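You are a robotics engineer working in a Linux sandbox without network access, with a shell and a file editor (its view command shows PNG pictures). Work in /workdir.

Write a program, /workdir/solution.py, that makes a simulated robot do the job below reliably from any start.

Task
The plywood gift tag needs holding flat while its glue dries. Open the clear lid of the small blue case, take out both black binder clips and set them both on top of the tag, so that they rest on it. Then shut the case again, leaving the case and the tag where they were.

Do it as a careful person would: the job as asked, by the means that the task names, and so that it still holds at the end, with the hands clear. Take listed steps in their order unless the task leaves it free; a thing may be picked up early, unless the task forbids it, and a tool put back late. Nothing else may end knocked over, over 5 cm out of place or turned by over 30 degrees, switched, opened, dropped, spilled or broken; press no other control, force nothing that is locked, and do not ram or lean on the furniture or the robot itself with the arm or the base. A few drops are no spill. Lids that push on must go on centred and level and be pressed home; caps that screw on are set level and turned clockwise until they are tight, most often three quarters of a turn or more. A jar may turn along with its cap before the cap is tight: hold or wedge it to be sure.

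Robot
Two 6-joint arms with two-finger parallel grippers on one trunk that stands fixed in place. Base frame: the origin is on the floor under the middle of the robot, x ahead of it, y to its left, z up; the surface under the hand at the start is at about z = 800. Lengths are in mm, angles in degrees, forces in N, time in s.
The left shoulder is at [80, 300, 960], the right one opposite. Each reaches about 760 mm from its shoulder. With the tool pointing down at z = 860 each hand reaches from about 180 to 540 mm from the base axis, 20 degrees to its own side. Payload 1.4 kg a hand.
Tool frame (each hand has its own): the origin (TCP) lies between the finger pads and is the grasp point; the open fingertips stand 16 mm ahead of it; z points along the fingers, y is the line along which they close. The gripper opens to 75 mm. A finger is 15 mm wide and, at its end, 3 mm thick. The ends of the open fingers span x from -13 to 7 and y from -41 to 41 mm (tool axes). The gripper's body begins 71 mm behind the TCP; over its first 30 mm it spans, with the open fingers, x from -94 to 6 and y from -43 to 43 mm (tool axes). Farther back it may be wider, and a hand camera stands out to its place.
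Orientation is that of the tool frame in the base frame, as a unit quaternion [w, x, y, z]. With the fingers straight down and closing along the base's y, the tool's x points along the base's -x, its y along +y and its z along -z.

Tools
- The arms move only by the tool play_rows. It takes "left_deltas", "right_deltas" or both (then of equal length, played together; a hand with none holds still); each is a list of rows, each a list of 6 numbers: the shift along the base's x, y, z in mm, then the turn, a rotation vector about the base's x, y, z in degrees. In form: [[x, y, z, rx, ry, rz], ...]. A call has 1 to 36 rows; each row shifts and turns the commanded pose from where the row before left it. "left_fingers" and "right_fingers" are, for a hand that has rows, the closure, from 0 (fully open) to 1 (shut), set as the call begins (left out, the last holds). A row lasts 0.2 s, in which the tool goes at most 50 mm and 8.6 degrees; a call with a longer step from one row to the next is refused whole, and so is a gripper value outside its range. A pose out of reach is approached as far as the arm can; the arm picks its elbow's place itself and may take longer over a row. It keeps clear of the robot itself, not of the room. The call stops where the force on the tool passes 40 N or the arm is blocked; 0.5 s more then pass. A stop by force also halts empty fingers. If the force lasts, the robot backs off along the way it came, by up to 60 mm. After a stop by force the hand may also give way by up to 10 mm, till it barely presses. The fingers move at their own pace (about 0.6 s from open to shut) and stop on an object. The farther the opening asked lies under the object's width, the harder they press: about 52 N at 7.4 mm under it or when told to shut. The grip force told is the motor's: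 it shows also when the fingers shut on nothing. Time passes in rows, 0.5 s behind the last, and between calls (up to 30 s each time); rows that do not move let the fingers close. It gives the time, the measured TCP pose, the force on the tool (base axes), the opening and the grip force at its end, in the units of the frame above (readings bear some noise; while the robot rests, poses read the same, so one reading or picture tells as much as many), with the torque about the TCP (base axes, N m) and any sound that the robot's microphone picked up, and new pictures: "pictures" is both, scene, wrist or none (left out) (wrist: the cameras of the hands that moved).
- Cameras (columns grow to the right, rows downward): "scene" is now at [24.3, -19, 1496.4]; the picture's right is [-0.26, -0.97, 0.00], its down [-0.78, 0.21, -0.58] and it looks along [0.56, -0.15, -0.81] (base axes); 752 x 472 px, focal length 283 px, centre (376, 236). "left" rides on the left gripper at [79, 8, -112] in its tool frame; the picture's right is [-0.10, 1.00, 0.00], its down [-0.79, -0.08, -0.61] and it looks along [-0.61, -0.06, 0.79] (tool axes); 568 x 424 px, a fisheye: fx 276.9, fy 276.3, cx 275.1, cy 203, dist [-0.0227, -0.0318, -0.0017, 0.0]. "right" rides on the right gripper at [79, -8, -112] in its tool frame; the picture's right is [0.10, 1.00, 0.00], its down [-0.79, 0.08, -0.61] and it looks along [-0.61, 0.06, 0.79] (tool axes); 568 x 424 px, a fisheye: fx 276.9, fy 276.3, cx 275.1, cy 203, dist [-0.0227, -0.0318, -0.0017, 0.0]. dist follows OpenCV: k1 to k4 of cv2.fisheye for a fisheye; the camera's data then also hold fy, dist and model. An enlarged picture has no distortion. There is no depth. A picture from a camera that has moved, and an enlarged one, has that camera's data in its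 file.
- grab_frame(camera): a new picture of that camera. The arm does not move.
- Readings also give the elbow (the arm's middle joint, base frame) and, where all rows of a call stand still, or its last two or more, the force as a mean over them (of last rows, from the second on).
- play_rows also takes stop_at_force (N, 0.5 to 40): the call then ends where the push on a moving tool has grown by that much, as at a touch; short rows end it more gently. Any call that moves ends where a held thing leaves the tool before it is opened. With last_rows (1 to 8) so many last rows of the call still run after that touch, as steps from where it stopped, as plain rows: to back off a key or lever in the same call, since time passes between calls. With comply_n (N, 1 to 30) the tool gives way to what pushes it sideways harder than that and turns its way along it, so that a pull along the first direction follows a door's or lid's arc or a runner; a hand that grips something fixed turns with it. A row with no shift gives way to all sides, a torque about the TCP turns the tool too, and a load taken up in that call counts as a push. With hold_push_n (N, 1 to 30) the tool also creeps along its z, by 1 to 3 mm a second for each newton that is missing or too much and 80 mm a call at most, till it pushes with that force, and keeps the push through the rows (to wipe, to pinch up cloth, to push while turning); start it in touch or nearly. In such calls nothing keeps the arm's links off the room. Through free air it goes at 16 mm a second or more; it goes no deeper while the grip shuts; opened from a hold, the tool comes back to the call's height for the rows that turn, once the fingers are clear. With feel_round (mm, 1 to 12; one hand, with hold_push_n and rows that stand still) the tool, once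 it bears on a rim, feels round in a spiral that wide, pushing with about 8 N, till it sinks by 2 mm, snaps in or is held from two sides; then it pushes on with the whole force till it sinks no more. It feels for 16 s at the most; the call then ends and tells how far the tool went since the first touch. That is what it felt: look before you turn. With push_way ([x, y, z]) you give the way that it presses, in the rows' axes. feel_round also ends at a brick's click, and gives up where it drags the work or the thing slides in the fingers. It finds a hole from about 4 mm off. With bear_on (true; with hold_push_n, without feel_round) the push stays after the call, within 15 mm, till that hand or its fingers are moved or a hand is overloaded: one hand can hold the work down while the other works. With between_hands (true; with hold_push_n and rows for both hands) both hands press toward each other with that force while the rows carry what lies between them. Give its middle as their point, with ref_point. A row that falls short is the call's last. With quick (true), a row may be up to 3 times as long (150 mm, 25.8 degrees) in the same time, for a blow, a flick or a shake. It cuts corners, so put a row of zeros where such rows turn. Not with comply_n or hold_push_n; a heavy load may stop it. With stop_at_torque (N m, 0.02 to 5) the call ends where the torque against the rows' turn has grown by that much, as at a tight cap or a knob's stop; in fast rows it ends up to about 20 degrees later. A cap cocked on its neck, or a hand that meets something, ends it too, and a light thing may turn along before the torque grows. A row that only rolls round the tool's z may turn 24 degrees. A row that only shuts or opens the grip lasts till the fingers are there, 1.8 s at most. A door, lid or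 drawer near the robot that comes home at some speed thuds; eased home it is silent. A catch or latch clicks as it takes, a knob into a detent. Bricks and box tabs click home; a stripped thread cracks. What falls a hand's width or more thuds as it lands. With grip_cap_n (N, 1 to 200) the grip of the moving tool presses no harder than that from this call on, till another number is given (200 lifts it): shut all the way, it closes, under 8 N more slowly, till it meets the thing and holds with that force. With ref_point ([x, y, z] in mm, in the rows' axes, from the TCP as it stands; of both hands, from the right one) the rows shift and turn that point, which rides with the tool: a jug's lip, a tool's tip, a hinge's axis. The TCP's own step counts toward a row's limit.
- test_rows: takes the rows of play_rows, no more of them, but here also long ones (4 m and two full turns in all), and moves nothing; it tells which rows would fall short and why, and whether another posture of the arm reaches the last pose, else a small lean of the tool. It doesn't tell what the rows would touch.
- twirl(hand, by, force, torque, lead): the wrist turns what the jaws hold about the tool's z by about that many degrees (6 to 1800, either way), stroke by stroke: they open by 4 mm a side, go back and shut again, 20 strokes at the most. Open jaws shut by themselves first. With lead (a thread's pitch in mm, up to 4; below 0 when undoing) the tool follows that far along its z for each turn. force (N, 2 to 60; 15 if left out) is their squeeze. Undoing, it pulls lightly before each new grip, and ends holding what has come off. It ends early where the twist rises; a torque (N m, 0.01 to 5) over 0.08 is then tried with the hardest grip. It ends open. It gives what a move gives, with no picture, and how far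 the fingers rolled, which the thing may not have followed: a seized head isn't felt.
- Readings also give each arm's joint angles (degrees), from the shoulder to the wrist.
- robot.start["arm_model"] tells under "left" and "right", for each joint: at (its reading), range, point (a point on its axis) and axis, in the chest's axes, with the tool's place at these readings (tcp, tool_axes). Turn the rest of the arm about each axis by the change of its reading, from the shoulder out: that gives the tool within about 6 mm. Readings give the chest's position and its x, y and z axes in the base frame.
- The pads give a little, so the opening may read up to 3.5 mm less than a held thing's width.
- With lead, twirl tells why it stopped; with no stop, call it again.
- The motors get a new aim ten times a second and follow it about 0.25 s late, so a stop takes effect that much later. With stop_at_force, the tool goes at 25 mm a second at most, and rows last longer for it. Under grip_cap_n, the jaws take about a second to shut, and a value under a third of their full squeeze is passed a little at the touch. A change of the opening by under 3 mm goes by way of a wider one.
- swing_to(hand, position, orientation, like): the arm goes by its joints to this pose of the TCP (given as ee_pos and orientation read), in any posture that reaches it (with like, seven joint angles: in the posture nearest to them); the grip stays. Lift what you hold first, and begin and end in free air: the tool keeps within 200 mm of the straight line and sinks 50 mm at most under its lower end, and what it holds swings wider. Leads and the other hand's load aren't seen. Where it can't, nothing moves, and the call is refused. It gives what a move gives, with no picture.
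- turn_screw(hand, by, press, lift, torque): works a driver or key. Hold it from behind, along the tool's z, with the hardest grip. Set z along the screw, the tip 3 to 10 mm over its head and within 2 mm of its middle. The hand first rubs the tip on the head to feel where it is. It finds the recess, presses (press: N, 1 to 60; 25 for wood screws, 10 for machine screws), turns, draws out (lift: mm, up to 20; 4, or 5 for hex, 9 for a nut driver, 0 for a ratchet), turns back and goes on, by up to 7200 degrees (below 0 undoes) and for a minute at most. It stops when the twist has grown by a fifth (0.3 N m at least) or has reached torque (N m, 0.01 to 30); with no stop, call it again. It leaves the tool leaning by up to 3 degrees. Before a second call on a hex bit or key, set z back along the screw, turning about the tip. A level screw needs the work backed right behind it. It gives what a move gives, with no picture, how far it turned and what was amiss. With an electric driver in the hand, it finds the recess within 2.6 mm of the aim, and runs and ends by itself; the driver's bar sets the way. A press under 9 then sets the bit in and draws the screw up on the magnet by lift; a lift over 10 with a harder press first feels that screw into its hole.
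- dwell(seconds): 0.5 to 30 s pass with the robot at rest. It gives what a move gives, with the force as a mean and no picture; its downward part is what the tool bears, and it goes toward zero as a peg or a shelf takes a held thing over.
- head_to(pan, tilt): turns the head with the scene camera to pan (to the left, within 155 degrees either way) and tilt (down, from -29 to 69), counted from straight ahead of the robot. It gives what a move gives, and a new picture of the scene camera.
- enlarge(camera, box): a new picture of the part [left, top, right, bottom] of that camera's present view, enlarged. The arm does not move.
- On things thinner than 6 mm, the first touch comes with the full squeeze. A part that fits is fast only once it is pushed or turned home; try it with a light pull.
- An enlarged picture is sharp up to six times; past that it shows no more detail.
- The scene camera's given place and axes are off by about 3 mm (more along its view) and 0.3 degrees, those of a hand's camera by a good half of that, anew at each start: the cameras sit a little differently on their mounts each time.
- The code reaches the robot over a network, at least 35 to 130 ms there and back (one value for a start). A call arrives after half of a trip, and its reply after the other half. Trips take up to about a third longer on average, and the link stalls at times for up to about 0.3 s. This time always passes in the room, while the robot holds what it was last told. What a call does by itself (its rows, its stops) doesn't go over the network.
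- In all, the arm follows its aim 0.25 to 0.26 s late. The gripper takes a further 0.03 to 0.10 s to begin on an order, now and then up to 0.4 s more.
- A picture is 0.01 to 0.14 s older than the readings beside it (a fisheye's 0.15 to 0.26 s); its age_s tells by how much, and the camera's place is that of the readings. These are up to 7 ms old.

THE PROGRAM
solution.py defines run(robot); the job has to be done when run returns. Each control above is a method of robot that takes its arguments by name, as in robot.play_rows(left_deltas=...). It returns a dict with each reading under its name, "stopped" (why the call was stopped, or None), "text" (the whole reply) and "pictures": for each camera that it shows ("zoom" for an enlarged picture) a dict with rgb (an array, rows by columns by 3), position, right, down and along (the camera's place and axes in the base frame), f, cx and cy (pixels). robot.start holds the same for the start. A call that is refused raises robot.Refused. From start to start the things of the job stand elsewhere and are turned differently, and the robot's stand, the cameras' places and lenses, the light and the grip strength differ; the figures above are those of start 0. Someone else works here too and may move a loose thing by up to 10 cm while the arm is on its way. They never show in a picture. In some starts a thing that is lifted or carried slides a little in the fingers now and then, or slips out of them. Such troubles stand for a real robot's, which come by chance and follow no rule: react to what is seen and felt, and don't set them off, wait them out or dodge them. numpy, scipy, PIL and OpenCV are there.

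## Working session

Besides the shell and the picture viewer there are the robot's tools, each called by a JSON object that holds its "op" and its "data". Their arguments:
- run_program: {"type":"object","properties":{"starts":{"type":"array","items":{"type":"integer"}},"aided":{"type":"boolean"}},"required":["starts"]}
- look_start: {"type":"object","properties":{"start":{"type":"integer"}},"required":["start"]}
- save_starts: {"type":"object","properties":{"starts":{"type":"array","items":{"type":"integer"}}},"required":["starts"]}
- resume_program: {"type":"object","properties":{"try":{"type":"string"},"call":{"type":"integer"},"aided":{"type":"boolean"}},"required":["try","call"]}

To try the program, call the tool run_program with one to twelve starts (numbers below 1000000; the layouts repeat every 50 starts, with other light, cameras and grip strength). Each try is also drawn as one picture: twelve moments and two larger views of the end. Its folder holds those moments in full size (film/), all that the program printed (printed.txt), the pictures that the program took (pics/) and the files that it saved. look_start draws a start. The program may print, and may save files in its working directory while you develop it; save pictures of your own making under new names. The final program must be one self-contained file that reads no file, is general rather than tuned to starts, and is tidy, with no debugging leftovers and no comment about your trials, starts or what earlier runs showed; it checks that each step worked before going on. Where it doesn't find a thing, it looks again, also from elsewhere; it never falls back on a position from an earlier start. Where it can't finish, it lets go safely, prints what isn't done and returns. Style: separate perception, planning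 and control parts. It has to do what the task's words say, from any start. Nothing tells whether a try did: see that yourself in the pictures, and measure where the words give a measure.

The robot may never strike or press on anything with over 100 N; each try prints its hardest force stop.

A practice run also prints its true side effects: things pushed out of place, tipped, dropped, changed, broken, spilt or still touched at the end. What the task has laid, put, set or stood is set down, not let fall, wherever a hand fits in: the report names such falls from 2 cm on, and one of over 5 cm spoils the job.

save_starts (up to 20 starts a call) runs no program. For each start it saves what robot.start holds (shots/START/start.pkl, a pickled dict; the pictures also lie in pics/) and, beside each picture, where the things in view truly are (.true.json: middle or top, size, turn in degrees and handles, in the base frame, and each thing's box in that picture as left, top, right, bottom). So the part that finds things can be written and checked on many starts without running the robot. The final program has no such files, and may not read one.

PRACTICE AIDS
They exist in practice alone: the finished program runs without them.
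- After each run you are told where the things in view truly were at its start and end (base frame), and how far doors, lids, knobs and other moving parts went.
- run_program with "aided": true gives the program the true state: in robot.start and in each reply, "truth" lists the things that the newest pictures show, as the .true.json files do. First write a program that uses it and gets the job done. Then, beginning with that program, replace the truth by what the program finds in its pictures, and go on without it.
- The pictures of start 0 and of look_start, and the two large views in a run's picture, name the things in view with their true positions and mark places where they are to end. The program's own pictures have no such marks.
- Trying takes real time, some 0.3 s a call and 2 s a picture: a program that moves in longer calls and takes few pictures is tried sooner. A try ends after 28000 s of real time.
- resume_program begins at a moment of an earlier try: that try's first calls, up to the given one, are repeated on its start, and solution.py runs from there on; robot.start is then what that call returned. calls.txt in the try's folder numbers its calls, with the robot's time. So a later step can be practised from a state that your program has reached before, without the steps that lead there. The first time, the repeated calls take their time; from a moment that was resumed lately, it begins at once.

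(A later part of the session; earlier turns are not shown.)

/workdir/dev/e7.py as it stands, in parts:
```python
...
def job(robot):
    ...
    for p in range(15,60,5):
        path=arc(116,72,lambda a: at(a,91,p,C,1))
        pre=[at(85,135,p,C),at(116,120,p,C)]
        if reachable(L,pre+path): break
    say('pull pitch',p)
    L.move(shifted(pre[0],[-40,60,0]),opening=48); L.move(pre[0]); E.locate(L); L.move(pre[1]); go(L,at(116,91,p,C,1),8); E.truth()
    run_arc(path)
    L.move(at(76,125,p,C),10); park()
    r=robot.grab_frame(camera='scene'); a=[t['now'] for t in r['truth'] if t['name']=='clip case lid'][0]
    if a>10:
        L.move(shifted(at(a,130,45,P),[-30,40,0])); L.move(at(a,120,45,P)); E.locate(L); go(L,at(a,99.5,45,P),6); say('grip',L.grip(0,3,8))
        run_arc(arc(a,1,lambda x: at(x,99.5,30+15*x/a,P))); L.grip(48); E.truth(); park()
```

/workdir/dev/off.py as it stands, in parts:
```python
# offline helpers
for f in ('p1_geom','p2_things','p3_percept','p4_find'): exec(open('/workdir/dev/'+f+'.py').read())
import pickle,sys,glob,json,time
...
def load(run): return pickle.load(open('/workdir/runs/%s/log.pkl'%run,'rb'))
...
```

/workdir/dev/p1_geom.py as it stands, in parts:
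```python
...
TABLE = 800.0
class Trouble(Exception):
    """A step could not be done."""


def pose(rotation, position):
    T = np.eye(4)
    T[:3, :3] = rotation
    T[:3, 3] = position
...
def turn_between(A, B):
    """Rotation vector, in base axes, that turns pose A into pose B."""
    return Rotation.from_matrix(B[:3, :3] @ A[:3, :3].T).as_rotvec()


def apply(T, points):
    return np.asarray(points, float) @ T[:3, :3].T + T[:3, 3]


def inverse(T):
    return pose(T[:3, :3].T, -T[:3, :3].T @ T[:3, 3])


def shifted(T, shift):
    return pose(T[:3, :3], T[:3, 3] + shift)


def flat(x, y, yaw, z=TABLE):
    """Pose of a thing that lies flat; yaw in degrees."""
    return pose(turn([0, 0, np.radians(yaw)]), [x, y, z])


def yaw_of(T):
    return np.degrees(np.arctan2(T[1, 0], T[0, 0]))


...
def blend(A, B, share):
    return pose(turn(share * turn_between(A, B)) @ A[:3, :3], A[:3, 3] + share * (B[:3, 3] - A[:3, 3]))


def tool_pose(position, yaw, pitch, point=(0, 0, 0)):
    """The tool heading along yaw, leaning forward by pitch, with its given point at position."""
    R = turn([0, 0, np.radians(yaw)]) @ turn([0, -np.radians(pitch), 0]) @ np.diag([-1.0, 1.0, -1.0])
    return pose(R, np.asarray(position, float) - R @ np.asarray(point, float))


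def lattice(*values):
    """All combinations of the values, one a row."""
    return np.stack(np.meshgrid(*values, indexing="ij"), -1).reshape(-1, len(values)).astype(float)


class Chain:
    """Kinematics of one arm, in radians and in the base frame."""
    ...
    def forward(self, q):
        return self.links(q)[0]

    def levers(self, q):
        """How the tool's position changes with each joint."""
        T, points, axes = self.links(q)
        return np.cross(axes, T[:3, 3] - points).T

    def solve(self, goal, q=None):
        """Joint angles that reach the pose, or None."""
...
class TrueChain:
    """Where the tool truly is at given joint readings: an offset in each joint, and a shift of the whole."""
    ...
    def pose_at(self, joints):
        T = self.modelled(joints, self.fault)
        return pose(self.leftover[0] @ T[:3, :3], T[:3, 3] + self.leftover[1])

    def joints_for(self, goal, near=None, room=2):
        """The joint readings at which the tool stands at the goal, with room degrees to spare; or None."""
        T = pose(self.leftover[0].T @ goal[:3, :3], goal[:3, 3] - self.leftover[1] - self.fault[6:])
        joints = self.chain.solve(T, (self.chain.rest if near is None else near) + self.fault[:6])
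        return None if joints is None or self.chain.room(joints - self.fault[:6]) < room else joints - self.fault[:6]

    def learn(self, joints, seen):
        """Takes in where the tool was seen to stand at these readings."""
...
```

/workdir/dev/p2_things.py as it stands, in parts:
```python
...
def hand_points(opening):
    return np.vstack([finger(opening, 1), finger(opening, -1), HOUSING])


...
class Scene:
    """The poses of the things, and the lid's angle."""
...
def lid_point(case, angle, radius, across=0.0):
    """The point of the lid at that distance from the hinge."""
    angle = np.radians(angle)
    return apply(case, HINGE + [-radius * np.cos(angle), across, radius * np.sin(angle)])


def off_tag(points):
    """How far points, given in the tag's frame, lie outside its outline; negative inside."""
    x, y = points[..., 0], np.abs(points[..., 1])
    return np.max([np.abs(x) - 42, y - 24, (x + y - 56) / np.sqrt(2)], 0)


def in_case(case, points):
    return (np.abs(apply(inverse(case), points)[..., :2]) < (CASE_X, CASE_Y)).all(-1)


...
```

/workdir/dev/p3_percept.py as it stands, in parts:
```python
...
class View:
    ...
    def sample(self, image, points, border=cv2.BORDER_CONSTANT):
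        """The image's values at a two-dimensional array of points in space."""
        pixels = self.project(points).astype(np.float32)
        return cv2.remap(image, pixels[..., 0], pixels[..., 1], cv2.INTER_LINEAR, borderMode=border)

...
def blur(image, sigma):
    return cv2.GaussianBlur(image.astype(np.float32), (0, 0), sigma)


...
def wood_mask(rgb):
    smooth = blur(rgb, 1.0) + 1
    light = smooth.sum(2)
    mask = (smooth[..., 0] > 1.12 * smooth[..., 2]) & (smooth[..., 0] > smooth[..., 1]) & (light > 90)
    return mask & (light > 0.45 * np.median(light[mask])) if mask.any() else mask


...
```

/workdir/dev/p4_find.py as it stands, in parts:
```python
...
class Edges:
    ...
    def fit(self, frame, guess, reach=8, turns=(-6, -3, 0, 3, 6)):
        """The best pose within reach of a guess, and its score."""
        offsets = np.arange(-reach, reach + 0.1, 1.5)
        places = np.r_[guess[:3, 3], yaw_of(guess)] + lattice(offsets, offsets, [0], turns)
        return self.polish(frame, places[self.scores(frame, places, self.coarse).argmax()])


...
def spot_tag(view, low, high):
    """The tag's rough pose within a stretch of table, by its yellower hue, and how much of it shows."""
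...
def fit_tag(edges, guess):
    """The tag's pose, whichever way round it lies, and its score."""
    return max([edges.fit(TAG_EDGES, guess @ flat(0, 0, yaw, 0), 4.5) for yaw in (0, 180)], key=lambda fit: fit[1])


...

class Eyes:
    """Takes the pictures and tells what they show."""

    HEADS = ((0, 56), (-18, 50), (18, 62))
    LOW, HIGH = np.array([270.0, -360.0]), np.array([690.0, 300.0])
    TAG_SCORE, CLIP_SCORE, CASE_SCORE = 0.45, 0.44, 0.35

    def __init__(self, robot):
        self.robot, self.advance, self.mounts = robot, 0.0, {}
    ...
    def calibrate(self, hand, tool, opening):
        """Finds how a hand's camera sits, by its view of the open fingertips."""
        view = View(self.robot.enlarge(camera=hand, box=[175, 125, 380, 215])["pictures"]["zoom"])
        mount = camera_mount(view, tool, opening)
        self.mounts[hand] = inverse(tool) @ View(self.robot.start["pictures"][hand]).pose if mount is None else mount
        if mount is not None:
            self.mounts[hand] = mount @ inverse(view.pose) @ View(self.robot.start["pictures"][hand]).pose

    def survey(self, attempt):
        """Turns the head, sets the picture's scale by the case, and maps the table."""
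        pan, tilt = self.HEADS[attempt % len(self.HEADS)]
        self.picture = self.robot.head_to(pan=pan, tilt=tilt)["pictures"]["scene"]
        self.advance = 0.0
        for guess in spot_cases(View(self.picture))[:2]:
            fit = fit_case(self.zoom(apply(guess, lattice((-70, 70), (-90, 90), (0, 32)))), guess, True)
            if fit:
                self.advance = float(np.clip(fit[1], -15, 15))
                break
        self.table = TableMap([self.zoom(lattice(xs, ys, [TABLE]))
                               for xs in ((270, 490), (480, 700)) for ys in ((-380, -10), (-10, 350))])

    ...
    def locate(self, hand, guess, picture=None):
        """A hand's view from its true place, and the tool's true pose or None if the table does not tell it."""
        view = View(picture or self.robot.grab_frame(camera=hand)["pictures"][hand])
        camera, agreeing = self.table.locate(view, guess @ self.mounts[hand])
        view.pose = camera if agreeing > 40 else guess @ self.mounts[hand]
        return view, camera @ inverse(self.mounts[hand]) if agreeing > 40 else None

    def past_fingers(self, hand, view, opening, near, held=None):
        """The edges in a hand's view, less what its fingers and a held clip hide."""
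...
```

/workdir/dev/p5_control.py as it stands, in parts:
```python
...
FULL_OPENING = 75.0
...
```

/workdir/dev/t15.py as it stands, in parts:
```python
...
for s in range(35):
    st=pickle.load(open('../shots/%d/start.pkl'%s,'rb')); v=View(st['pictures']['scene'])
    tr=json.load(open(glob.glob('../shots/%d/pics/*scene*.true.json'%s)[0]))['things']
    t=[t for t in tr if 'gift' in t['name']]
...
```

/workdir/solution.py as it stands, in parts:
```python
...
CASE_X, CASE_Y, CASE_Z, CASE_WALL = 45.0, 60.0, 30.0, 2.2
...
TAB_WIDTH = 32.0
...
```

```bash
cd /workdir/dev; python3 - <<'EOF'
s=open('p4_find.py').read()
a=s.index('        self.mounts[hand] = inverse(tool) @ View'); b=s.index('    def survey')
s=s[:a]+'''        self.mounts[hand] = inverse(tool) @ view.pose if mount is None else mount

'''+s[b:]
open('p4_find.py','w').write(s)
EOF
cat > p5_plan.py <<'EOF'
# ---------------------------------------------------------------- planning: keeping clear
# A block is a frame, half its size in x and y, and the height of its top; it reaches all the way down.

STEP, HOVER = 14.0, 32.0
PICK_OPENING, RELEASE_OPENING, LID_OPENING = 41.0, 38.0, 48.0
TABLE_BLOCK = (np.eye(4), (2000, 2000), TABLE + TAG_Z)


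def clip_blocks(clip):
    return [(clip @ flat(-16.3, 0, 0, 0), (10.7, 16), clip[2, 3] + 17),
            (clip @ flat(-3.5, 0, 0, 0), (2.5, 10), clip[2, 3] + 8),
            (clip @ flat(12, 0, 0, 0), (13, 6.8), clip[2, 3] + 8)]


def blocks_of(scene):
    case, wall, rim = scene.case, CASE_WALL / 2, TABLE + CASE_Z
    blocks = [(case @ flat(s * (CASE_X - wall), 0, 0, 0), (wall, CASE_Y), rim) for s in (1, -1)]
    blocks += [(case @ flat(0, s * (CASE_Y - wall), 0, 0), (CASE_X, wall), rim) for s in (1, -1)]
    slope = np.radians(scene.lid)
    for radius in np.arange(5, TAB_END, 10):
        x, y, z = lid_point(case, scene.lid, radius)
        half = (5 * abs(np.cos(slope)) + 1, CASE_Y if radius < LID_LENGTH else TAB_WIDTH / 2)
        blocks.append((flat(x, y, yaw_of(case)), half, z + 5 * np.sin(slope) + 1))
    return blocks + [block for clip in scene.clips for block in clip_blocks(clip)]


def clearance(points, blocks):
    """The least distance of a set of points, or of each of several sets, from the blocks."""
    least = np.full(points.shape[:-2], 1e3)
    for frame, half, top in blocks:
        gaps = np.concatenate([np.abs(apply(inverse(frame), points)[..., :2]) - half, points[..., 2:] - top], -1)
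        distances = np.linalg.norm(np.maximum(gaps, 0), axis=-1) + np.minimum(gaps.max(-1), 0)
        least = np.minimum(least, distances.min(-1))
    return least


def raised(T, height):
    return shifted(T, [0, 0, height])


def reaches(model, poses, room=5):
    joints = None
    for T in poses:
        joints = model.joints_for(T, joints, room)
        if joints is None:
            return False
    return True


def route(model, start, goal, body, blocks, margin):
    """Poses from start to goal, as the joints would go, lifted just enough to keep the body clear; or None."""
    first, last = model.joints_for(start, room=0), model.joints_for(goal)
    if first is None or last is None:
        return None
    length = max(np.linalg.norm(goal[:3, 3] - start[:3, 3]), 160 * np.linalg.norm(turn_between(start, goal)))
    shares, heights = np.linspace(0, 1, int(length / STEP) + 2), np.arange(0, 160, 3.0)
    poses = [model.pose_at(first + share * (last - first)) for share in shares]
    poses = [raised(T, start[2, 3] + share * (goal[2, 3] - start[2, 3]) - T[2, 3]) for T, share in zip(poses, shares)]
    lifts = np.array([next((h for h in heights if clearance(apply(raised(T, h), body), blocks) >= margin), heights[-1])
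                      for T in poses])
    apart = np.maximum(np.abs(np.subtract.outer(*[np.arange(len(poses))] * 2)) - 1, 0)
    poses = [raised(T, lift) for T, lift in zip(poses, (lifts - 0.6 * STEP * apart).max(1))]
    path = straight(start, poses[0], 7) + poses[1:] + straight(poses[-1], goal, 7)
    return path if reaches(model, path, 2) else None


def straight(start, goal, pace):
    """Poses on the straight way to the goal, at most pace mm apart, easing off at the end."""
    length = max(np.linalg.norm(goal[:3, 3] - start[:3, 3]), 220 * np.linalg.norm(turn_between(start, goal)))
    left, step, path = 0.0, min(pace, 1.5), []
    while not path or left < length:
        path.append(blend(start, goal, 1 - left / max(length, 1e-6)))
        left, step = left + step, min(pace, 2.2 * step)
    return path[::-1]


# ---------------------------------------------------------------- planning: the lid
# Below its resting range the lid falls shut, so there the tab is pinched. Above, a pinch would drag the light
# case along, so there the open fingers push or draw the lid's edge.

LID_SHUT, LID_RESTS, LID_PINCHED, LID_OPEN = 5.0, 72.0, 79.0, 105.0


@dataclass
class Stroke:
    """A swing of the lid between two angles, by a point of the hand that keeps a distance from the hinge."""

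    first: float
    last: float
    point: tuple
    radius: float
    pitches: tuple
    pinch: bool = False

    def pose(self, case, angle, pitch):
        if self.pinch:
            pitch = 30 + (pitch - 30) * np.clip(angle / LID_RESTS, 0, 1)
        return tool_pose(lid_point(case, angle, self.radius), yaw_of(case), pitch, self.point)

    def path(self, case, pitch):
        """Poses along the swing, slowing toward its end."""
        way, left, angles = np.sign(self.last - self.first), 0.0, []
        while left < abs(self.last - self.first):
            angles.append(self.last - way * left)
            left += min(3, 0.4 + (0.08 if self.last < LID_SHUT else 0.6) * left)
        return [self.pose(case, angle, pitch) for angle in [self.first, *angles[::-1]]]


def pinch_stroke(first, last):
    return Stroke(first, last, (0, 0, 12.5), TAB_END + 0.3, (30, 35, 40, 45, 50, 55), True)


def opening_stroke(lid):
    if lid < LID_SHUT:
        return pinch_stroke(0, LID_RESTS)
    return Stroke(lid - 15, LID_OPEN, (-5.5, 0, 16), LID_LENGTH - 11, (45, 50, 55, 60, 65))


def closing_stroke(lid):
    if lid < LID_PINCHED:
        return pinch_stroke(lid, 0.5)
    return Stroke(lid + 12, LID_RESTS, (6, 0, 2), LID_LENGTH, (20, 25, 30, 35, 40, 45, 50, 55))


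def lookout(case):
    """Where a hand's camera sees the case well, clear of the lid at any angle."""
    return tool_pose(apply(case, [-62, 0, 70]), yaw_of(case), 30, TIP)


def plan_stroke(models, case, stroke):
    """The hand, and the pitch, for a stroke."""
    for room in (7, 3):
        for hand, model in models.items():
            for pitch in stroke.pitches:
                path = stroke.path(case, pitch)
                if reaches(model, [lookout(case), raised(path[0], HOVER + 15), *path, raised(path[-1], HOVER)], room):
                    return hand, pitch
    raise Trouble("no hand reaches the lid")


# ---------------------------------------------------------------- planning: the clips

# Points of a clip, and how far outside the tag's outline each may lie while the clip rests on the tag.
FOOTING = np.array([[0, 0, 0], [-17, 0, 0], [-26.5, 0, 0], [-26.5, 16, 0], [-26.5, -16, 0], [24, 0, 0]])
LEEWAY = np.array([-6, -4, 4, 9, 9, 13])
# Where the second clip can lie from the first, with room for the fingers between.
NEIGHBOURS = [(x, side * y, 0) for x, y in ((0, 46), (-10, 46), (-20, 46), (-36, 29), (-42, 28)) for side in (1, -1)]
ROOMY = 5.0


@dataclass
class Grip:
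    """A way to hold a clip across its width: the hand's pitch, and its heading from that of the handles."""

    hand: str
    pitch: float
    heading: float

    def tool(self, clip):
        tip = apply(clip, [-17.5, 0, 2.5 + 6 * np.sin(np.radians(self.pitch))])
        return tool_pose(tip, yaw_of(clip) + self.heading, self.pitch, TIP)

    def held(self):
        """The clip's pose in the tool frame."""
        return inverse(self.tool(np.eye(4)))

    def body(self, opening):
        return np.vstack([hand_points(opening), apply(self.held(), CLIP_UNDERSIDE)])


GRIPS = [Grip(hand, pitch, heading)
         for heading in (0, 180) for pitch in (20, 25, 15, 30, 10, 35, 5, 0) for hand in ("left", "right")]


def slack(tag, footings):
    """By how many mm a clip could be off and still rest on the tag, from its footing points."""
    return (LEEWAY - off_tag(apply(inverse(tag), footings))).min(-1)


def rests_on(tag, clip):
    return slack(tag, apply(clip, FOOTING)) > 0


def slots(scene):
    """Places on the tag for the next clip, best first: a score, its pose, and that of a clip still to follow."""
    tag, found = scene.tag, []
    taken = [block for clip in scene.clips if rests_on(tag, clip) for block in clip_blocks(clip)]
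    spots = apply(tag, lattice(np.arange(-37.5, 38, 1.5), np.arange(-19.5, 20, 1.5), [TAG_Z]))
    body = np.vstack([apply(Grip("", 20, heading).tool(np.eye(4)), hand_points(RELEASE_OPENING)) for heading in (0, 180)]
                     + [CLIP_UNDERSIDE])
    body = body[body[:, 2] < 20]
    for yaw in yaw_of(tag) + np.arange(0, 360, 10):
        turned = flat(0, 0, yaw, 0)
        scores = slack(tag, spots[:, None] + apply(turned, FOOTING))
        near, scores = spots[scores > 0], scores[scores > 0]
        if taken:
            options = [(np.minimum(scores, clearance(near[:, None] + apply(turned, body), taken)), None)]
        else:
            options = [(np.minimum(scores, slack(tag, near[:, None] + apply(turned, FOOTING + step))), step)
                       for step in NEIGHBOURS]
        for values, step in options:
            if values.max() > 1:
                slot = shifted(turned, near[values.argmax()])
                found.append((values.max(), slot, None if step is None else shifted(slot, apply(turned, step))))
    return sorted(found, key=lambda entry: -entry[0])


class ClipPlanner:
    """Finds how to bring one clip to the tag: at once, or by way of a place on the table for a better grip."""

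    def __init__(self, models, scene):
        """The scene holds the other clip only."""
        self.models, self.scene, self.blocks = models, scene, blocks_of(scene)
        self.slots = slots(scene)

    def room(self, grip, clip, opening=PICK_OPENING):
        """The hand's clearance when it holds a clip lying there; far below zero where it does not reach."""
        tool = grip.tool(clip)
        if not reaches(self.models[grip.hand], [tool, raised(tool, HOVER + 10)], 7):
            return -1e3
        return clearance(apply(tool, hand_points(opening)), self.blocks)

    def carry(self, grip, start, place):
        """A low way for the held clip from a pose of the tool to above a place; or None."""
        path = route(self.models[grip.hand], start, raised(grip.tool(place), 24), grip.body(CLIP_WIDTH),
                     self.blocks + [TABLE_BLOCK], 8)
        return path if path and max((T @ grip.held())[2, 3] for T in path) < TABLE + 45 else None

    def slot_for(self, grip, least, start=None):
        """The best place on the tag for this grip, if one scores at least so much."""
        for score, slot, following in self.slots:
            if score < least:
                break
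            if (all(self.room(grip, place, RELEASE_OPENING) > min(score, 3) - 1 for place in (slot, following)
                    if place is not None) and (start is None or self.carry(grip, start, slot))):
                return slot
        return None

    def relay(self, clip, picks, placers, bare):
        """A grip and a bare place on the table from which one of the placers can take the clip on."""
        spots = [spot for spot in bare if clearance(spot[None], self.blocks) > 45
                 and off_tag(apply(inverse(self.scene.tag), spot)) > 45 and np.linalg.norm(spot - clip[:3, 3]) > 30]
        spots.sort(key=lambda spot: sum(np.linalg.norm(spot - thing[:3, 3]) ** 2 for thing in (clip, self.scene.tag)))
        for spot in spots[:60]:
            for yaw in (0, -20, 20, -45, 45, -70, 70):
                place = flat(*spot[:2], yaw)
                if any(self.room(grip, place) > 10 for grip in placers[:4]):
                    for grip in picks[:4]:
                        if self.room(grip, place) > 10 and self.carry(grip, grip.tool(clip), place):
                            return grip, place
        return None

    def plan(self, clip, bare):
        """The grip on the clip, and where to set it down."""
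        rooms = [self.room(grip, clip) for grip in GRIPS]
        picks = [grip for grip, room in zip(GRIPS, rooms) if room > max(min(max(rooms), 4.5) - 1, -3)]
        if not picks:
            raise Trouble("no hand can take hold of a clip where it lies")
        best = self.slots[0][0] if self.slots else 0
        for least in (min(best - 0.5, ROOMY + 1), ROOMY - 1.5, 1):
            for grip in picks:
                slot = self.slot_for(grip, least, grip.tool(clip))
                if slot is not None:
                    return grip, slot
            if least < ROOMY:
                placers = [grip for grip in GRIPS if self.slot_for(grip, least) is not None]
                way = placers and self.relay(clip, picks, placers, bare)
                if way:
                    return way
        raise Trouble("no hand can bring a clip to the tag")


EOF
cat > p6_control.py <<'EOF'
# ---------------------------------------------------------------- control: one arm


class Arm:
    """Moves a hand to true poses, allowing for the friction in its joints."""

    LAG = np.radians([0.2, 0.62, 0.35, 0.27, 0.27, 0.28])
    LEVER = np.array([500, 500, 400, 240, 200, 60.0])

    def __init__(self, robot, hand):
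        self.robot, self.hand = robot, hand
        self.chain = Chain(robot.start, hand)
        self.model = TrueChain(self.chain)
        self.read(robot.start)
        self.command, self.way, self.droop = self.joints, np.zeros(6), np.zeros(6)

    def read(self, reply):
        w, x, y, z = reply[f"{self.hand}_orientation"]
        self.reading = pose(Rotation.from_quat([x, y, z, w]).as_matrix(), reply[f"{self.hand}_ee_pos"])
        told = np.radians(np.array(reply[f"{self.hand}_joint angles"])[self.chain.used])
        solved = self.chain.solve(self.reading, told)
        self.joints = told if solved is None else solved
        self.opening = reply[f"{self.hand}_grip_width"]

    def pose(self):
        return self.model.pose_at(self.joints)

    def miss(self, goal):
        return goal[:3, 3] - self.pose()[:3, 3]

    def play(self, commands, opening=None, **options):
        """Plays one row for each set of joint angles."""
        poses = [self.chain.forward(self.command)]
        for joints in commands:
            A, B = poses[-1], self.chain.forward(joints)
            parts = 1 + int(max(np.linalg.norm(B[:3, 3] - A[:3, 3]) / 48, np.linalg.norm(turn_between(A, B)) / 0.145))
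            poses += [blend(A, B, (k + 1) / parts) for k in range(parts)]
        rows = [np.r_[B[:3, 3] - A[:3, 3], np.degrees(turn_between(A, B))].tolist() for A, B in zip(poses, poses[1:])]
        if opening is not None:
            options[f"{self.hand}_fingers"] = float(np.clip(1 - opening / FULL_OPENING, 0, 1))
        for first in range(0, len(rows), 36):
            reply = self.robot.play_rows(**{f"{self.hand}_deltas": rows[first:first + 36]}, **options)
            self.read(reply)
            if reply["stopped"]:
                self.command, self.way, self.droop = self.joints, np.zeros(6), np.zeros(6)
                raise Trouble(f"the {self.hand} hand was stopped ({reply['stopped']})")
        self.command = commands[-1]

    def follow(self, path, **options):
        """Goes through true poses, one a row, with each joint's command ahead by what its friction holds back."""
        joints = mark = self.joints
        way, commands = self.way, []
        for goal in path:
            joints = self.model.joints_for(goal, joints, 0)
            if joints is None:
                raise Trouble(f"the {self.hand} hand cannot reach {goal[:3, 3].round()}")
            moved = np.abs(joints - mark) * self.LEVER > 0.25
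            way, mark = np.where(moved, np.sign(joints - mark), way), np.where(moved, joints, mark)
            commands.append(joints + self.droop + self.LAG * way)
        self.way = way
        self.play(commands, **options)
        miss = np.clip(self.miss(path[-1]), -2, 2)
        self.droop = 0.9 * self.droop + 0.25 * np.linalg.pinv(self.chain.levers(self.joints), 0.1) @ miss

    def move(self, goal, pace, **options):
        self.follow(straight(self.pose(), goal, pace), **options)

    def settle(self, goal, tolerance=1.4):
        """Closes what is left of the way, with joints that need not reverse if it can."""
        for _ in range(4):
            miss = self.miss(goal)
            if np.linalg.norm(miss) < tolerance:
                break
            way = np.where(self.way == 0, 1, self.way)
            J = self.chain.levers(self.joints) * way
            costs = np.diag([60.0] * 6 + [140.0] * 6)
            onward, back = nnls(np.vstack([np.hstack([J, -J]), costs]), np.r_[miss, np.zeros(12)])[0].reshape(2, 6)
            reverse = back * self.LEVER > 0.7
            command = self.command + way * (0.8 * onward - reverse * (0.8 * back + 1.5 * self.LAG))
            command = self.joints + self.droop + np.clip(command - self.joints - self.droop, -0.035, 0.035)
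            self.way = np.where(reverse, -way, way)
            self.play([self.command + share * (command - self.command) for share in (0.5, 0.85, 1)])

    def lower(self, goal):
        """Comes down to a pose that should be free."""
        self.move(goal, 5, stop_at_force=25)
        if np.linalg.norm(self.miss(goal)) > 7:
            raise Trouble(f"the {self.hand} hand met something on its way down")
        self.settle(goal)

    def open(self, opening):
        self.play([self.command] * 4, opening, grip_cap_n=200)

    def clasp(self, width, force):
        """Shuts the fingers on a thing of that width."""
        self.play([self.command] * 8, 0, grip_cap_n=force)
        self.check_hold(width)

    def check_hold(self, width):
        if not width - 4 < self.opening < width + 2.5:
            raise Trouble(f"the {self.hand} hand does not hold what it should")


# ---------------------------------------------------------------- control: the job


class Job:
    """Looks, does the next thing that the scene calls for, and looks again, till all is done."""

    PARKS = ((360, 380, 900), (290, 400, 900), (330, 450, 920))
    ROUNDS = 24

    def __init__(self, robot):
        self.robot, self.eyes = robot, Eyes(robot)
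        self.arms = {hand: Arm(robot, hand) for hand in ("left", "right")}
        self.models = {hand: arm.model for hand, arm in self.arms.items()}
        self.scene, self.outlook, self.haunts = None, 0, []

    def prepare(self):
        first = {hand: arm.joints for hand, arm in self.arms.items()}
        for hand, arm in self.arms.items():
            self.eyes.calibrate(hand, arm.reading, arm.opening)
            self.park(arm)
        self.eyes.survey(self.outlook)
        for hand, model in self.models.items():
            _, tool = self.eyes.locate(hand, model.pose_at(first[hand]), self.robot.start["pictures"][hand])
            if tool is not None:
                model.learn(first[hand], tool)

    def travel(self, arm, goal, opening=None):
        """Takes an empty hand over the things to a pose."""
        blocks = [TABLE_BLOCK] + (blocks_of(self.scene) if self.scene else [])
        path = route(arm.model, arm.pose(), goal, hand_points(max(arm.opening, opening or 0)), blocks, 12)
        if path is None:
            raise Trouble(f"the {arm.hand} hand finds no way to {goal[:3, 3].round()}")
        arm.follow(path, opening=opening)

    def park(self, arm):
        x, y, z = self.PARKS[self.outlook % len(self.PARKS)]
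        goal = tool_pose((x, y if arm.hand == "left" else -y, z), 0, 0)
        if np.linalg.norm(arm.miss(goal)) > 25:
            self.travel(arm, goal)

    def let_go(self, arm, opening):
        """Opens the fingers and lifts them clear."""
        arm.open(opening)
        arm.move(raised(arm.pose(), HOVER), 7)

    def look(self):
        """Brings the scene up to date, with the hands out of the way; from elsewhere if something is missing."""
        for attempt in range(len(self.PARKS)):
            if attempt:
                self.outlook += 1
            for arm in self.arms.values():
                self.park(arm)
            if attempt:
                self.eyes.survey(self.outlook)
            scene = self.eyes.look(self.scene, self.haunts)
            if scene and (len(scene.clips) == 2 or scene.lid < LID_OPEN - 10):
                self.scene, self.haunts = scene, []
                return
        raise Lost("the case, the tag or a clip is not to be seen")

    def sight(self, arm):
        """Sets the hand's pose right by its camera, and gives that camera's view."""
        view, tool = self.eyes.locate(arm.hand, arm.pose())
        if tool is not None:
            arm.model.learn(arm.joints, tool)
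        return view

    def confirm(self, arm, name, frame, guess, least):
        """A thing's pose by the hand's camera, if it is still where it was."""
        edges = self.eyes.past_fingers(arm.hand, self.sight(arm), arm.opening, guess[:3, 3])
        found, score = edges.fit(frame, guess, 6)
        if score < least:
            raise Trouble(f"the {name} is not where it was")
        return found

    def swing_lid(self, stroke):
        hand, pitch = plan_stroke(self.models, self.scene.case, stroke)
        arm = self.arms[hand]
        self.travel(arm, lookout(self.scene.case), LID_OPENING)
        case = self.scene.case = self.confirm(arm, "case", CASE_EDGES, self.scene.case, Eyes.CASE_SCORE)
        path = stroke.path(case, pitch)
        self.travel(arm, raised(path[0], HOVER))
        self.sight(arm)
        arm.lower(path[0])
        if stroke.pinch:
            arm.clasp(TAB_WIDTH, 3)
        arm.follow(path[1:])
        if stroke.pinch:
            arm.settle(path[-1], 3.5)
        self.scene.lid = stroke.last
        self.let_go(arm, LID_OPENING)

    def move_clip(self, clip):
        scene = self.scene
        rest = replace(scene, clips=[other for other in scene.clips if other is not clip])
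        planner = ClipPlanner(self.models, rest)
        grip, place = planner.plan(clip, bare_spots(self.eyes.view))
        arm = self.arms[grip.hand]
        self.travel(arm, raised(grip.tool(clip), HOVER + 10), PICK_OPENING)
        clip = self.confirm(arm, "clip", CLIP_EDGES, clip, Eyes.CLIP_SCORE - 0.14)
        arm.lower(grip.tool(clip))
        arm.clasp(CLIP_WIDTH, 40)
        self.haunts = [place]
        place = self.deliver(arm, grip, planner, place)
        goal = grip.tool(place)
        arm.lower(raised(goal, 5))
        arm.move(goal, 2, stop_at_force=25)
        scene.clips = rest.clips + [place]
        self.let_go(arm, RELEASE_OPENING)

    def deliver(self, arm, grip, planner, place):
        """Carries the held clip to above its place; gives the place as it lies by the hand's camera."""
        for _ in range(3):
            path = planner.carry(grip, arm.pose(), place)
            if path is None:
                raise Trouble("no low way leads to the clip's place")
            arm.follow(path)
            arm.check_hold(CLIP_WIDTH)
            view, tag = self.sight(arm), planner.scene.tag
            if not rests_on(tag, place):
                break
            edges = self.eyes.past_fingers(arm.hand, view, arm.opening, tag[:3, 3], grip.held())
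            found, score = edges.fit(TAG_EDGES, tag, 6)
            if score > Eyes.TAG_SCORE - 0.1:
                return found @ inverse(tag) @ place
            guess, _ = spot_tag(view, tag[:2, 3] - 120, tag[:2, 3] + 120)
            found, score = (None, 0) if guess is None else fit_tag(edges, guess)
            if score < Eyes.TAG_SCORE:
                break
            self.scene.tag = found
            planner = ClipPlanner(self.models, replace(planner.scene, tag=found))
            slot = planner.slot_for(grip, 2, arm.pose())
            if slot is None:
                break
            place = slot
        return place

    def withdraw(self):
        """After a mishap: sets down what a hand still holds, and lifts the hands clear."""
        for arm in self.arms.values():
            if abs(arm.pose()[1, 3]) < 330:
                self.let_go(arm, max(arm.opening, PICK_OPENING))

    def next_step(self):
        """Does the next thing; tells whether there was any."""
        scene = self.scene
        loose = [clip for clip in scene.clips if not rests_on(scene.tag, clip)]
        outside = [clip for clip in loose if not in_case(scene.case, clip[:3, 3])]
        if len(scene.clips) == 2 and not loose:
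            if scene.lid < LID_SHUT:
                return False
            self.swing_lid(closing_stroke(scene.lid))
        elif outside:
            self.move_clip(outside[0])
        elif scene.lid < LID_OPEN - 10:
            self.swing_lid(opening_stroke(scene.lid))
        else:
            self.move_clip(min(loose, key=lambda clip: np.linalg.norm(clip[:3, 3] - scene.tag[:3, 3])))
        return True

    def do(self):
        self.prepare()
        for _ in range(self.ROUNDS):
            self.look()
            try:
                if not self.next_step():
                    return
            except Trouble as trouble:
                print("Trying again:", trouble)
                self.withdraw()


def run(robot):
    Job(robot).do()
EOF
python3 - <<'EOF'
s=open('p1_geom.py').read()
s=s.replace('''    """A step could not be done."""
''','''    """A step could not be done."""


class Lost(Exception):
    """A thing could not be found."""
''')
open('p1_geom.py','w').write(s)
s=open('p4_find.py').read()
s=s.replace('''class Eyes:''','''def bare_spots(view):
    """Points on the table with nothing but well-lit wood around them."""
    wood, light = wood_mask(view.rgb), blur(view.rgb.sum(2), 2)
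    wood = (wood & (light > 0.65 * np.median(light[wood]))).astype(np.float32)
    spots = lattice(np.arange(300, 620, 20), np.arange(-260, 260, 20), [TABLE])
    return spots[view.sample(wood, spots[:, None] + lattice(*[np.arange(-36, 37, 6)] * 2, [0])).mean(1) > 0.97]


class Eyes:''')
open('p4_find.py','w').write(s)
s=open('off.py').read().replace("'p4_find')","'p4_find','p5_plan')")
open('off.py','w').write(s)
EOF
cat > t22.py <<'EOF'
exec(open('off.py').read())
from multiprocessing import Pool
def one(s):
    st=pickle.load(open('../shots/%d/start.pkl'%s,'rb')); models={h:TrueChain(Chain(st,h)) for h in ('left','right')}
    tr=json.load(open(glob.glob('../shots/%d/pics/*scene*.true.json'%s)[0]))['things']
    t=[t for t in tr if 'gift' in t['name']][0]; c=[t for t in tr if t['name']=='clip case'][0]
    case=flat(*c['centre'][:2],0); tag=flat(*t['centre'][:2],t['yaw']+180)
    sc=Scene(case,104,tag,[case@flat(0,y,5,2) for y in (-25,25)]); t0=time.time(); msg='%2d %s %s %4d'%(s,case[:2,3],tag[:2,3],yaw_of(tag))
    bare=lattice(np.arange(case[0,3]-105,case[0,3]+65,20),np.arange(-260,260,20),[800])
    try:
        msg+=' lid '+' '.join('%s%d'%(h[0],p) for h,p in [plan_stroke(models,case,k) for k in (opening_stroke(0),opening_stroke(68),closing_stroke(104),closing_stroke(70))])
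        for n in range(6):
            loose=[k for k in sc.clips if not rests_on(tag,k)]
            if not loose: break
            loose.sort(key=lambda k:(in_case(case,k[:3,3]),np.linalg.norm(k[:3,3]-tag[:3,3])))
            rest=replace(sc,clips=[k for k in sc.clips if k is not loose[0]]); P=ClipPlanner(models,rest); g,pl=P.plan(loose[0],bare)
            sl=slack(tag,apply(pl,FOOTING))
            msg+=' | %s%d/%d r%.1f y%d '%(g.hand[0],g.pitch,g.heading,min(9,P.room(g,loose[0])),yaw_of(pl))+('s%.1f c%.1f'%(sl,min(9,P.room(g,pl,38))) if sl>0 else 'R%s'%pl[:2,3])
            sc.clips=rest.clips+[pl]
    except Trouble as e: msg+=' FAIL %s'%e
    return msg+' t%.0f'%(time.time()-t0)
if __name__=='__main__':
    with Pool(4) as p:
        for m in p.imap(one,[int(a) for a in sys.argv[1:]] or range(35)): print(m.replace('.]',']').replace('. ',' '),flush=True)
EOF
nproc; OMP_NUM_THREADS=1 OPENBLAS_NUM_THREADS=1 timeout 550 python3 t22.py
```

```text
2
 0 [435 100] [ 443 -176]   11 lid l30 l45 l20 l30 | r20/0 r3.0 y101 s7.0 c9.0 | l20/0 r7.2 y0 R[430 -20] | r20/0 r9.0 y-59 s8.4 c8.3 t17
 1 [535 100] [ 460 -156]  101 lid l30 l45 l40 l30 | l20/0 r3.0 y0 R[490 -40] | r20/0 r9.0 y11 s7.0 c9.0 | l25/0 r5.1 y-39 s8.4 c9.0 t11
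 2 [535 150] [ 452 -107]  162 lid l30 l45 l40 l30 | l20/0 r3.0 y0 R[490   0] | r20/0 r9.0 y71 s7.0 c9.0 | l20/0 r7.2 y-78 s8.7 c9.0 t11
 3 [435 100] [479 -23] -120 lid l30 l45 l20 l30 | l20/0 r3.0 y0 R[390 -20] | r20/0 r9.0 y89 s4.2 c2.1 | l20/0 r7.2 y0 R[390 -20] | l20/0 r9.0 y9 s6.7 c7.6 t42
 4 [535 150] [ 531 -106]  -94 lid l30 l45 l40 l30 | l20/0 r3.0 y0 R[530   0] | r20/0 r9.0 y-4 s7.0 c9.0 | l20/0 r7.2 y0 R[530  40] | r25/0 r9.0 y-4 s6.5 c8.3 t21
 5 [535  50] [472 -72]   14 lid l30 l45 l45 l35 | l25/0 r2.1 y-76 s7.0 c9.0 | l25/0 r5.1 y-5 s6.9 c9.0 t4
 6 [535 100] [416 -90]  -48 lid l30 l45 l40 l30 | l20/0 r3.0 y-88 s4.3 c9.0 | l20/0 r7.2 y-88 s8.4 c8.9 t4
 7 [485  50] [ 511 -111]  143 lid l30 l45 l35 l30 | r20/0 r3.0 y53 s7.0 c9.0 | l20/0 r7.2 y0 R[440 -60] | r20/0 r9.0 y53 s6.5 c8.2 t19
 8 [535 150] [485 -19]  -22 lid l30 l45 l40 l30 | l20/0 r3.0 y-62 s4.3 c9.0 | l20/0 r7.2 y-62 s8.4 c9.0 t4
 9 [485  50] [ 440 -151]  180 lid l30 l45 l35 l30 | r20/0 r3.0 y89 s7.0 c9.0 | r25/0 r5.1 y89 s6.5 c6.8 t3
10 [535  50] [ 582 -125] -125 lid l30 l45 l45 l35 | r25/0 r2.1 y0 R[530 -60] | r30/0 r9.0 y-25 s7.4 c9.0 | l25/0 r5.1 y0 R[510 -60] | r20/0 r9.0 y24 s9.0 c9.0 t30
11 [435 100] [ 444 -195]   46 lid l30 l45 l20 l30 | r20/0 r3.0 y-64 s6.0 c9.0 | l20/0 r7.2 y0 R[430 -40] | r20/0 r9.0 y25 s8.4 c8.6 t30
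12 [435 100] [ 354 -186]  -64 lid l30 l45 l20 l30 | r20/0 r3.0 y25 s7.0 c9.0 | r25/0 r5.1 y25 s6.5 c6.8 t3
13 [535 150] [504  -4] -174 lid l30 l45 l40 l30 | l20/0 r3.0 y-64 s6.0 c9.0 | l20/0 r7.2 y-34 s8.4 c8.6 t3
14 [535 100] [ 472 -119]  -22 lid l30 l45 l40 l30 | l20/0 r3.0 y0 R[510 -20] | r20/0 r9.0 y67 s7.0 c9.0 | l25/0 r5.1 y-91 s7.4 c9.0 t11
15 [485  50] [ 465 -182]  -45 lid l30 l45 l35 l30 | r20/0 r3.0 y44 s7.0 c9.0 | r25/0 r5.1 y104 s6.6 c9.0 t7
16 [435 150] [ 413 -173] -176 lid l30 l45 l20 l30 | l20/0 r3.0 y0 R[430 -20] | r20/0 r9.0 y93 s7.0 c9.0 | l20/0 r7.2 y0 R[430   0] | r20/0 r9.0 y-76 s7.4 c7.4 t17
17 [485  50] [ 496 -114]  113 lid l30 l45 l35 l30 | r20/0 r3.0 y22 s7.0 c9.0 | l20/0 r7.2 y0 R[420 -60] | r20/0 r9.0 y22 s6.5 c6.8 t16
18 [535 100] [ 470 -125]  -54 lid l30 l45 l40 l30 | l20/0 r3.0 y0 R[510 -20] | r20/0 r9.0 y35 s7.0 c9.0 | l25/0 r5.1 y-4 s5.2 c6.3 t12
19 [535 100] [590 -53] -161 lid l30 l45 l40 l30 | l20/0 r3.0 y0 R[510 -20] | r30/0 r9.0 y49 s4.2 c9.0 | l20/0 r7.2 y0 R[510 -20] | r25/0 r9.0 y69 s6.7 c9.0 t28
20 [435 100] [364 -92]  102 lid l30 l45 l20 l30 | l20/0 r3.0 y12 s7.0 c9.0 | l20/0 r7.2 y-138 s8.7 c9.0 t3
21 [535 100] [573 -59]  166 lid l30 l45 l40 l30 | l20/0 r3.0 y0 R[490 -20] | r30/0 r9.0 y66 s7.4 c9.0 | l20/0 r7.2 y0 R[490 -20] | r20/0 r9.0 y16 s9.0 c9.0 t28
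22 [485 100] [523 -26]   47 lid l30 l45 l30 l30 | l20/0 r3.0 y0 R[420 -20] | l25/0 r9.0 y-32 s7.4 c2.9 | l20/0 r7.2 y0 R[420 -20] | l20/0 r9.0 y-42 s6.5 c6.9 t24
23 [535  50] [ 547 -241] -178 lid l30 l45 l45 l35 | r25/0 r2.1 y81 s7.4 c9.0 | l25/0 r5.1 y-20 R[510 -80] | r20/0 r9.0 y-68 s8.4 c9.0 t14
24 [535  50] [ 482 -211]  -14 lid l30 l45 l45 l35 | r25/0 r2.1 y75 s7.0 c9.0 | l25/0 r5.1 y0 R[510 -60] | r20/0 r9.0 y-85 s7.5 c7.1 t12
25 [485 150] [361 -66] -105 lid l30 l45 l30 l30 | l20/0 r3.0 y-15 s7.0 c9.0 | l20/0 r7.2 y-15 s7.0 c8.2 t3
26 [485 150] [394 -70] -142 lid l30 l45 l30 l30 | l20/0 r3.0 y-52 s7.0 c9.0 | l20/0 r7.2 y-52 s6.5 c6.8 t3
27 [435 100] [367 -69] -147 lid l30 l45 l20 l30 | l20/0 r3.0 y-57 s7.0 c9.0 | l20/0 r7.2 y-7 s8.4 c9.0 t3
28 [485 100] [ 454 -189]  108 lid l30 l45 l30 l30 | l20/0 r3.0 y0 R[460 -60] | r20/0 r9.0 y17 s7.0 c9.0 | l20/0 r7.2 y0 R[460 -40] | r20/0 r9.0 y88 s6.9 c9.0 t19
29 [485 150] [ 392 -101]   49 lid l30 l45 l30 l30 | l20/0 r3.0 y-41 s7.0 c9.0 | l20/0 r7.2 y-41 s7.0 c8.2 t3
30 [535 150] [ 537 -167]    6 lid l30 l45 l40 l30 | l20/0 r3.0 y-20 R[530 -20] | r20/0 r9.0 y86 s7.4 c9.0 | l25/0 r5.1 y0 R[530   0] | r20/0 r9.0 y-64 s7.1 c8.6 t19
31 [435 150] [376 -15] -133 lid l30 l45 l20 l30 | l20/0 r3.0 y-43 s7.0 c9.0 | l20/0 r7.2 y-43 s6.5 c6.8 t3
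32 [485 100] [452 -32]   -8 lid l30 l45 l30 l30 | l20/0 r3.0 y-98 s7.0 c9.0 | l20/0 r7.2 y-28 s8.4 c9.0 t3
33 [485 100] [ 544 -174]    8 lid l30 l45 l30 l30 | l20/0 r3.0 y-20 R[500 -40] | r20/0 r9.0 y88 s7.4 c9.0 | l20/0 r7.2 y0 R[480 -20] | r20/0 r9.0 y-62 s7.1 c8.6 t26
34 [435 100] [490 -46]  -87 lid l30 l45 l20 l30 | l20/0 r3.0 y0 R[410 -20] | r20/0 r9.0 y2 s7.0 c9.0 | l20/0 r7.2 y0 R[410 -20] | l20/0 r9.0 y2 s6.5 c8.2 t34
```

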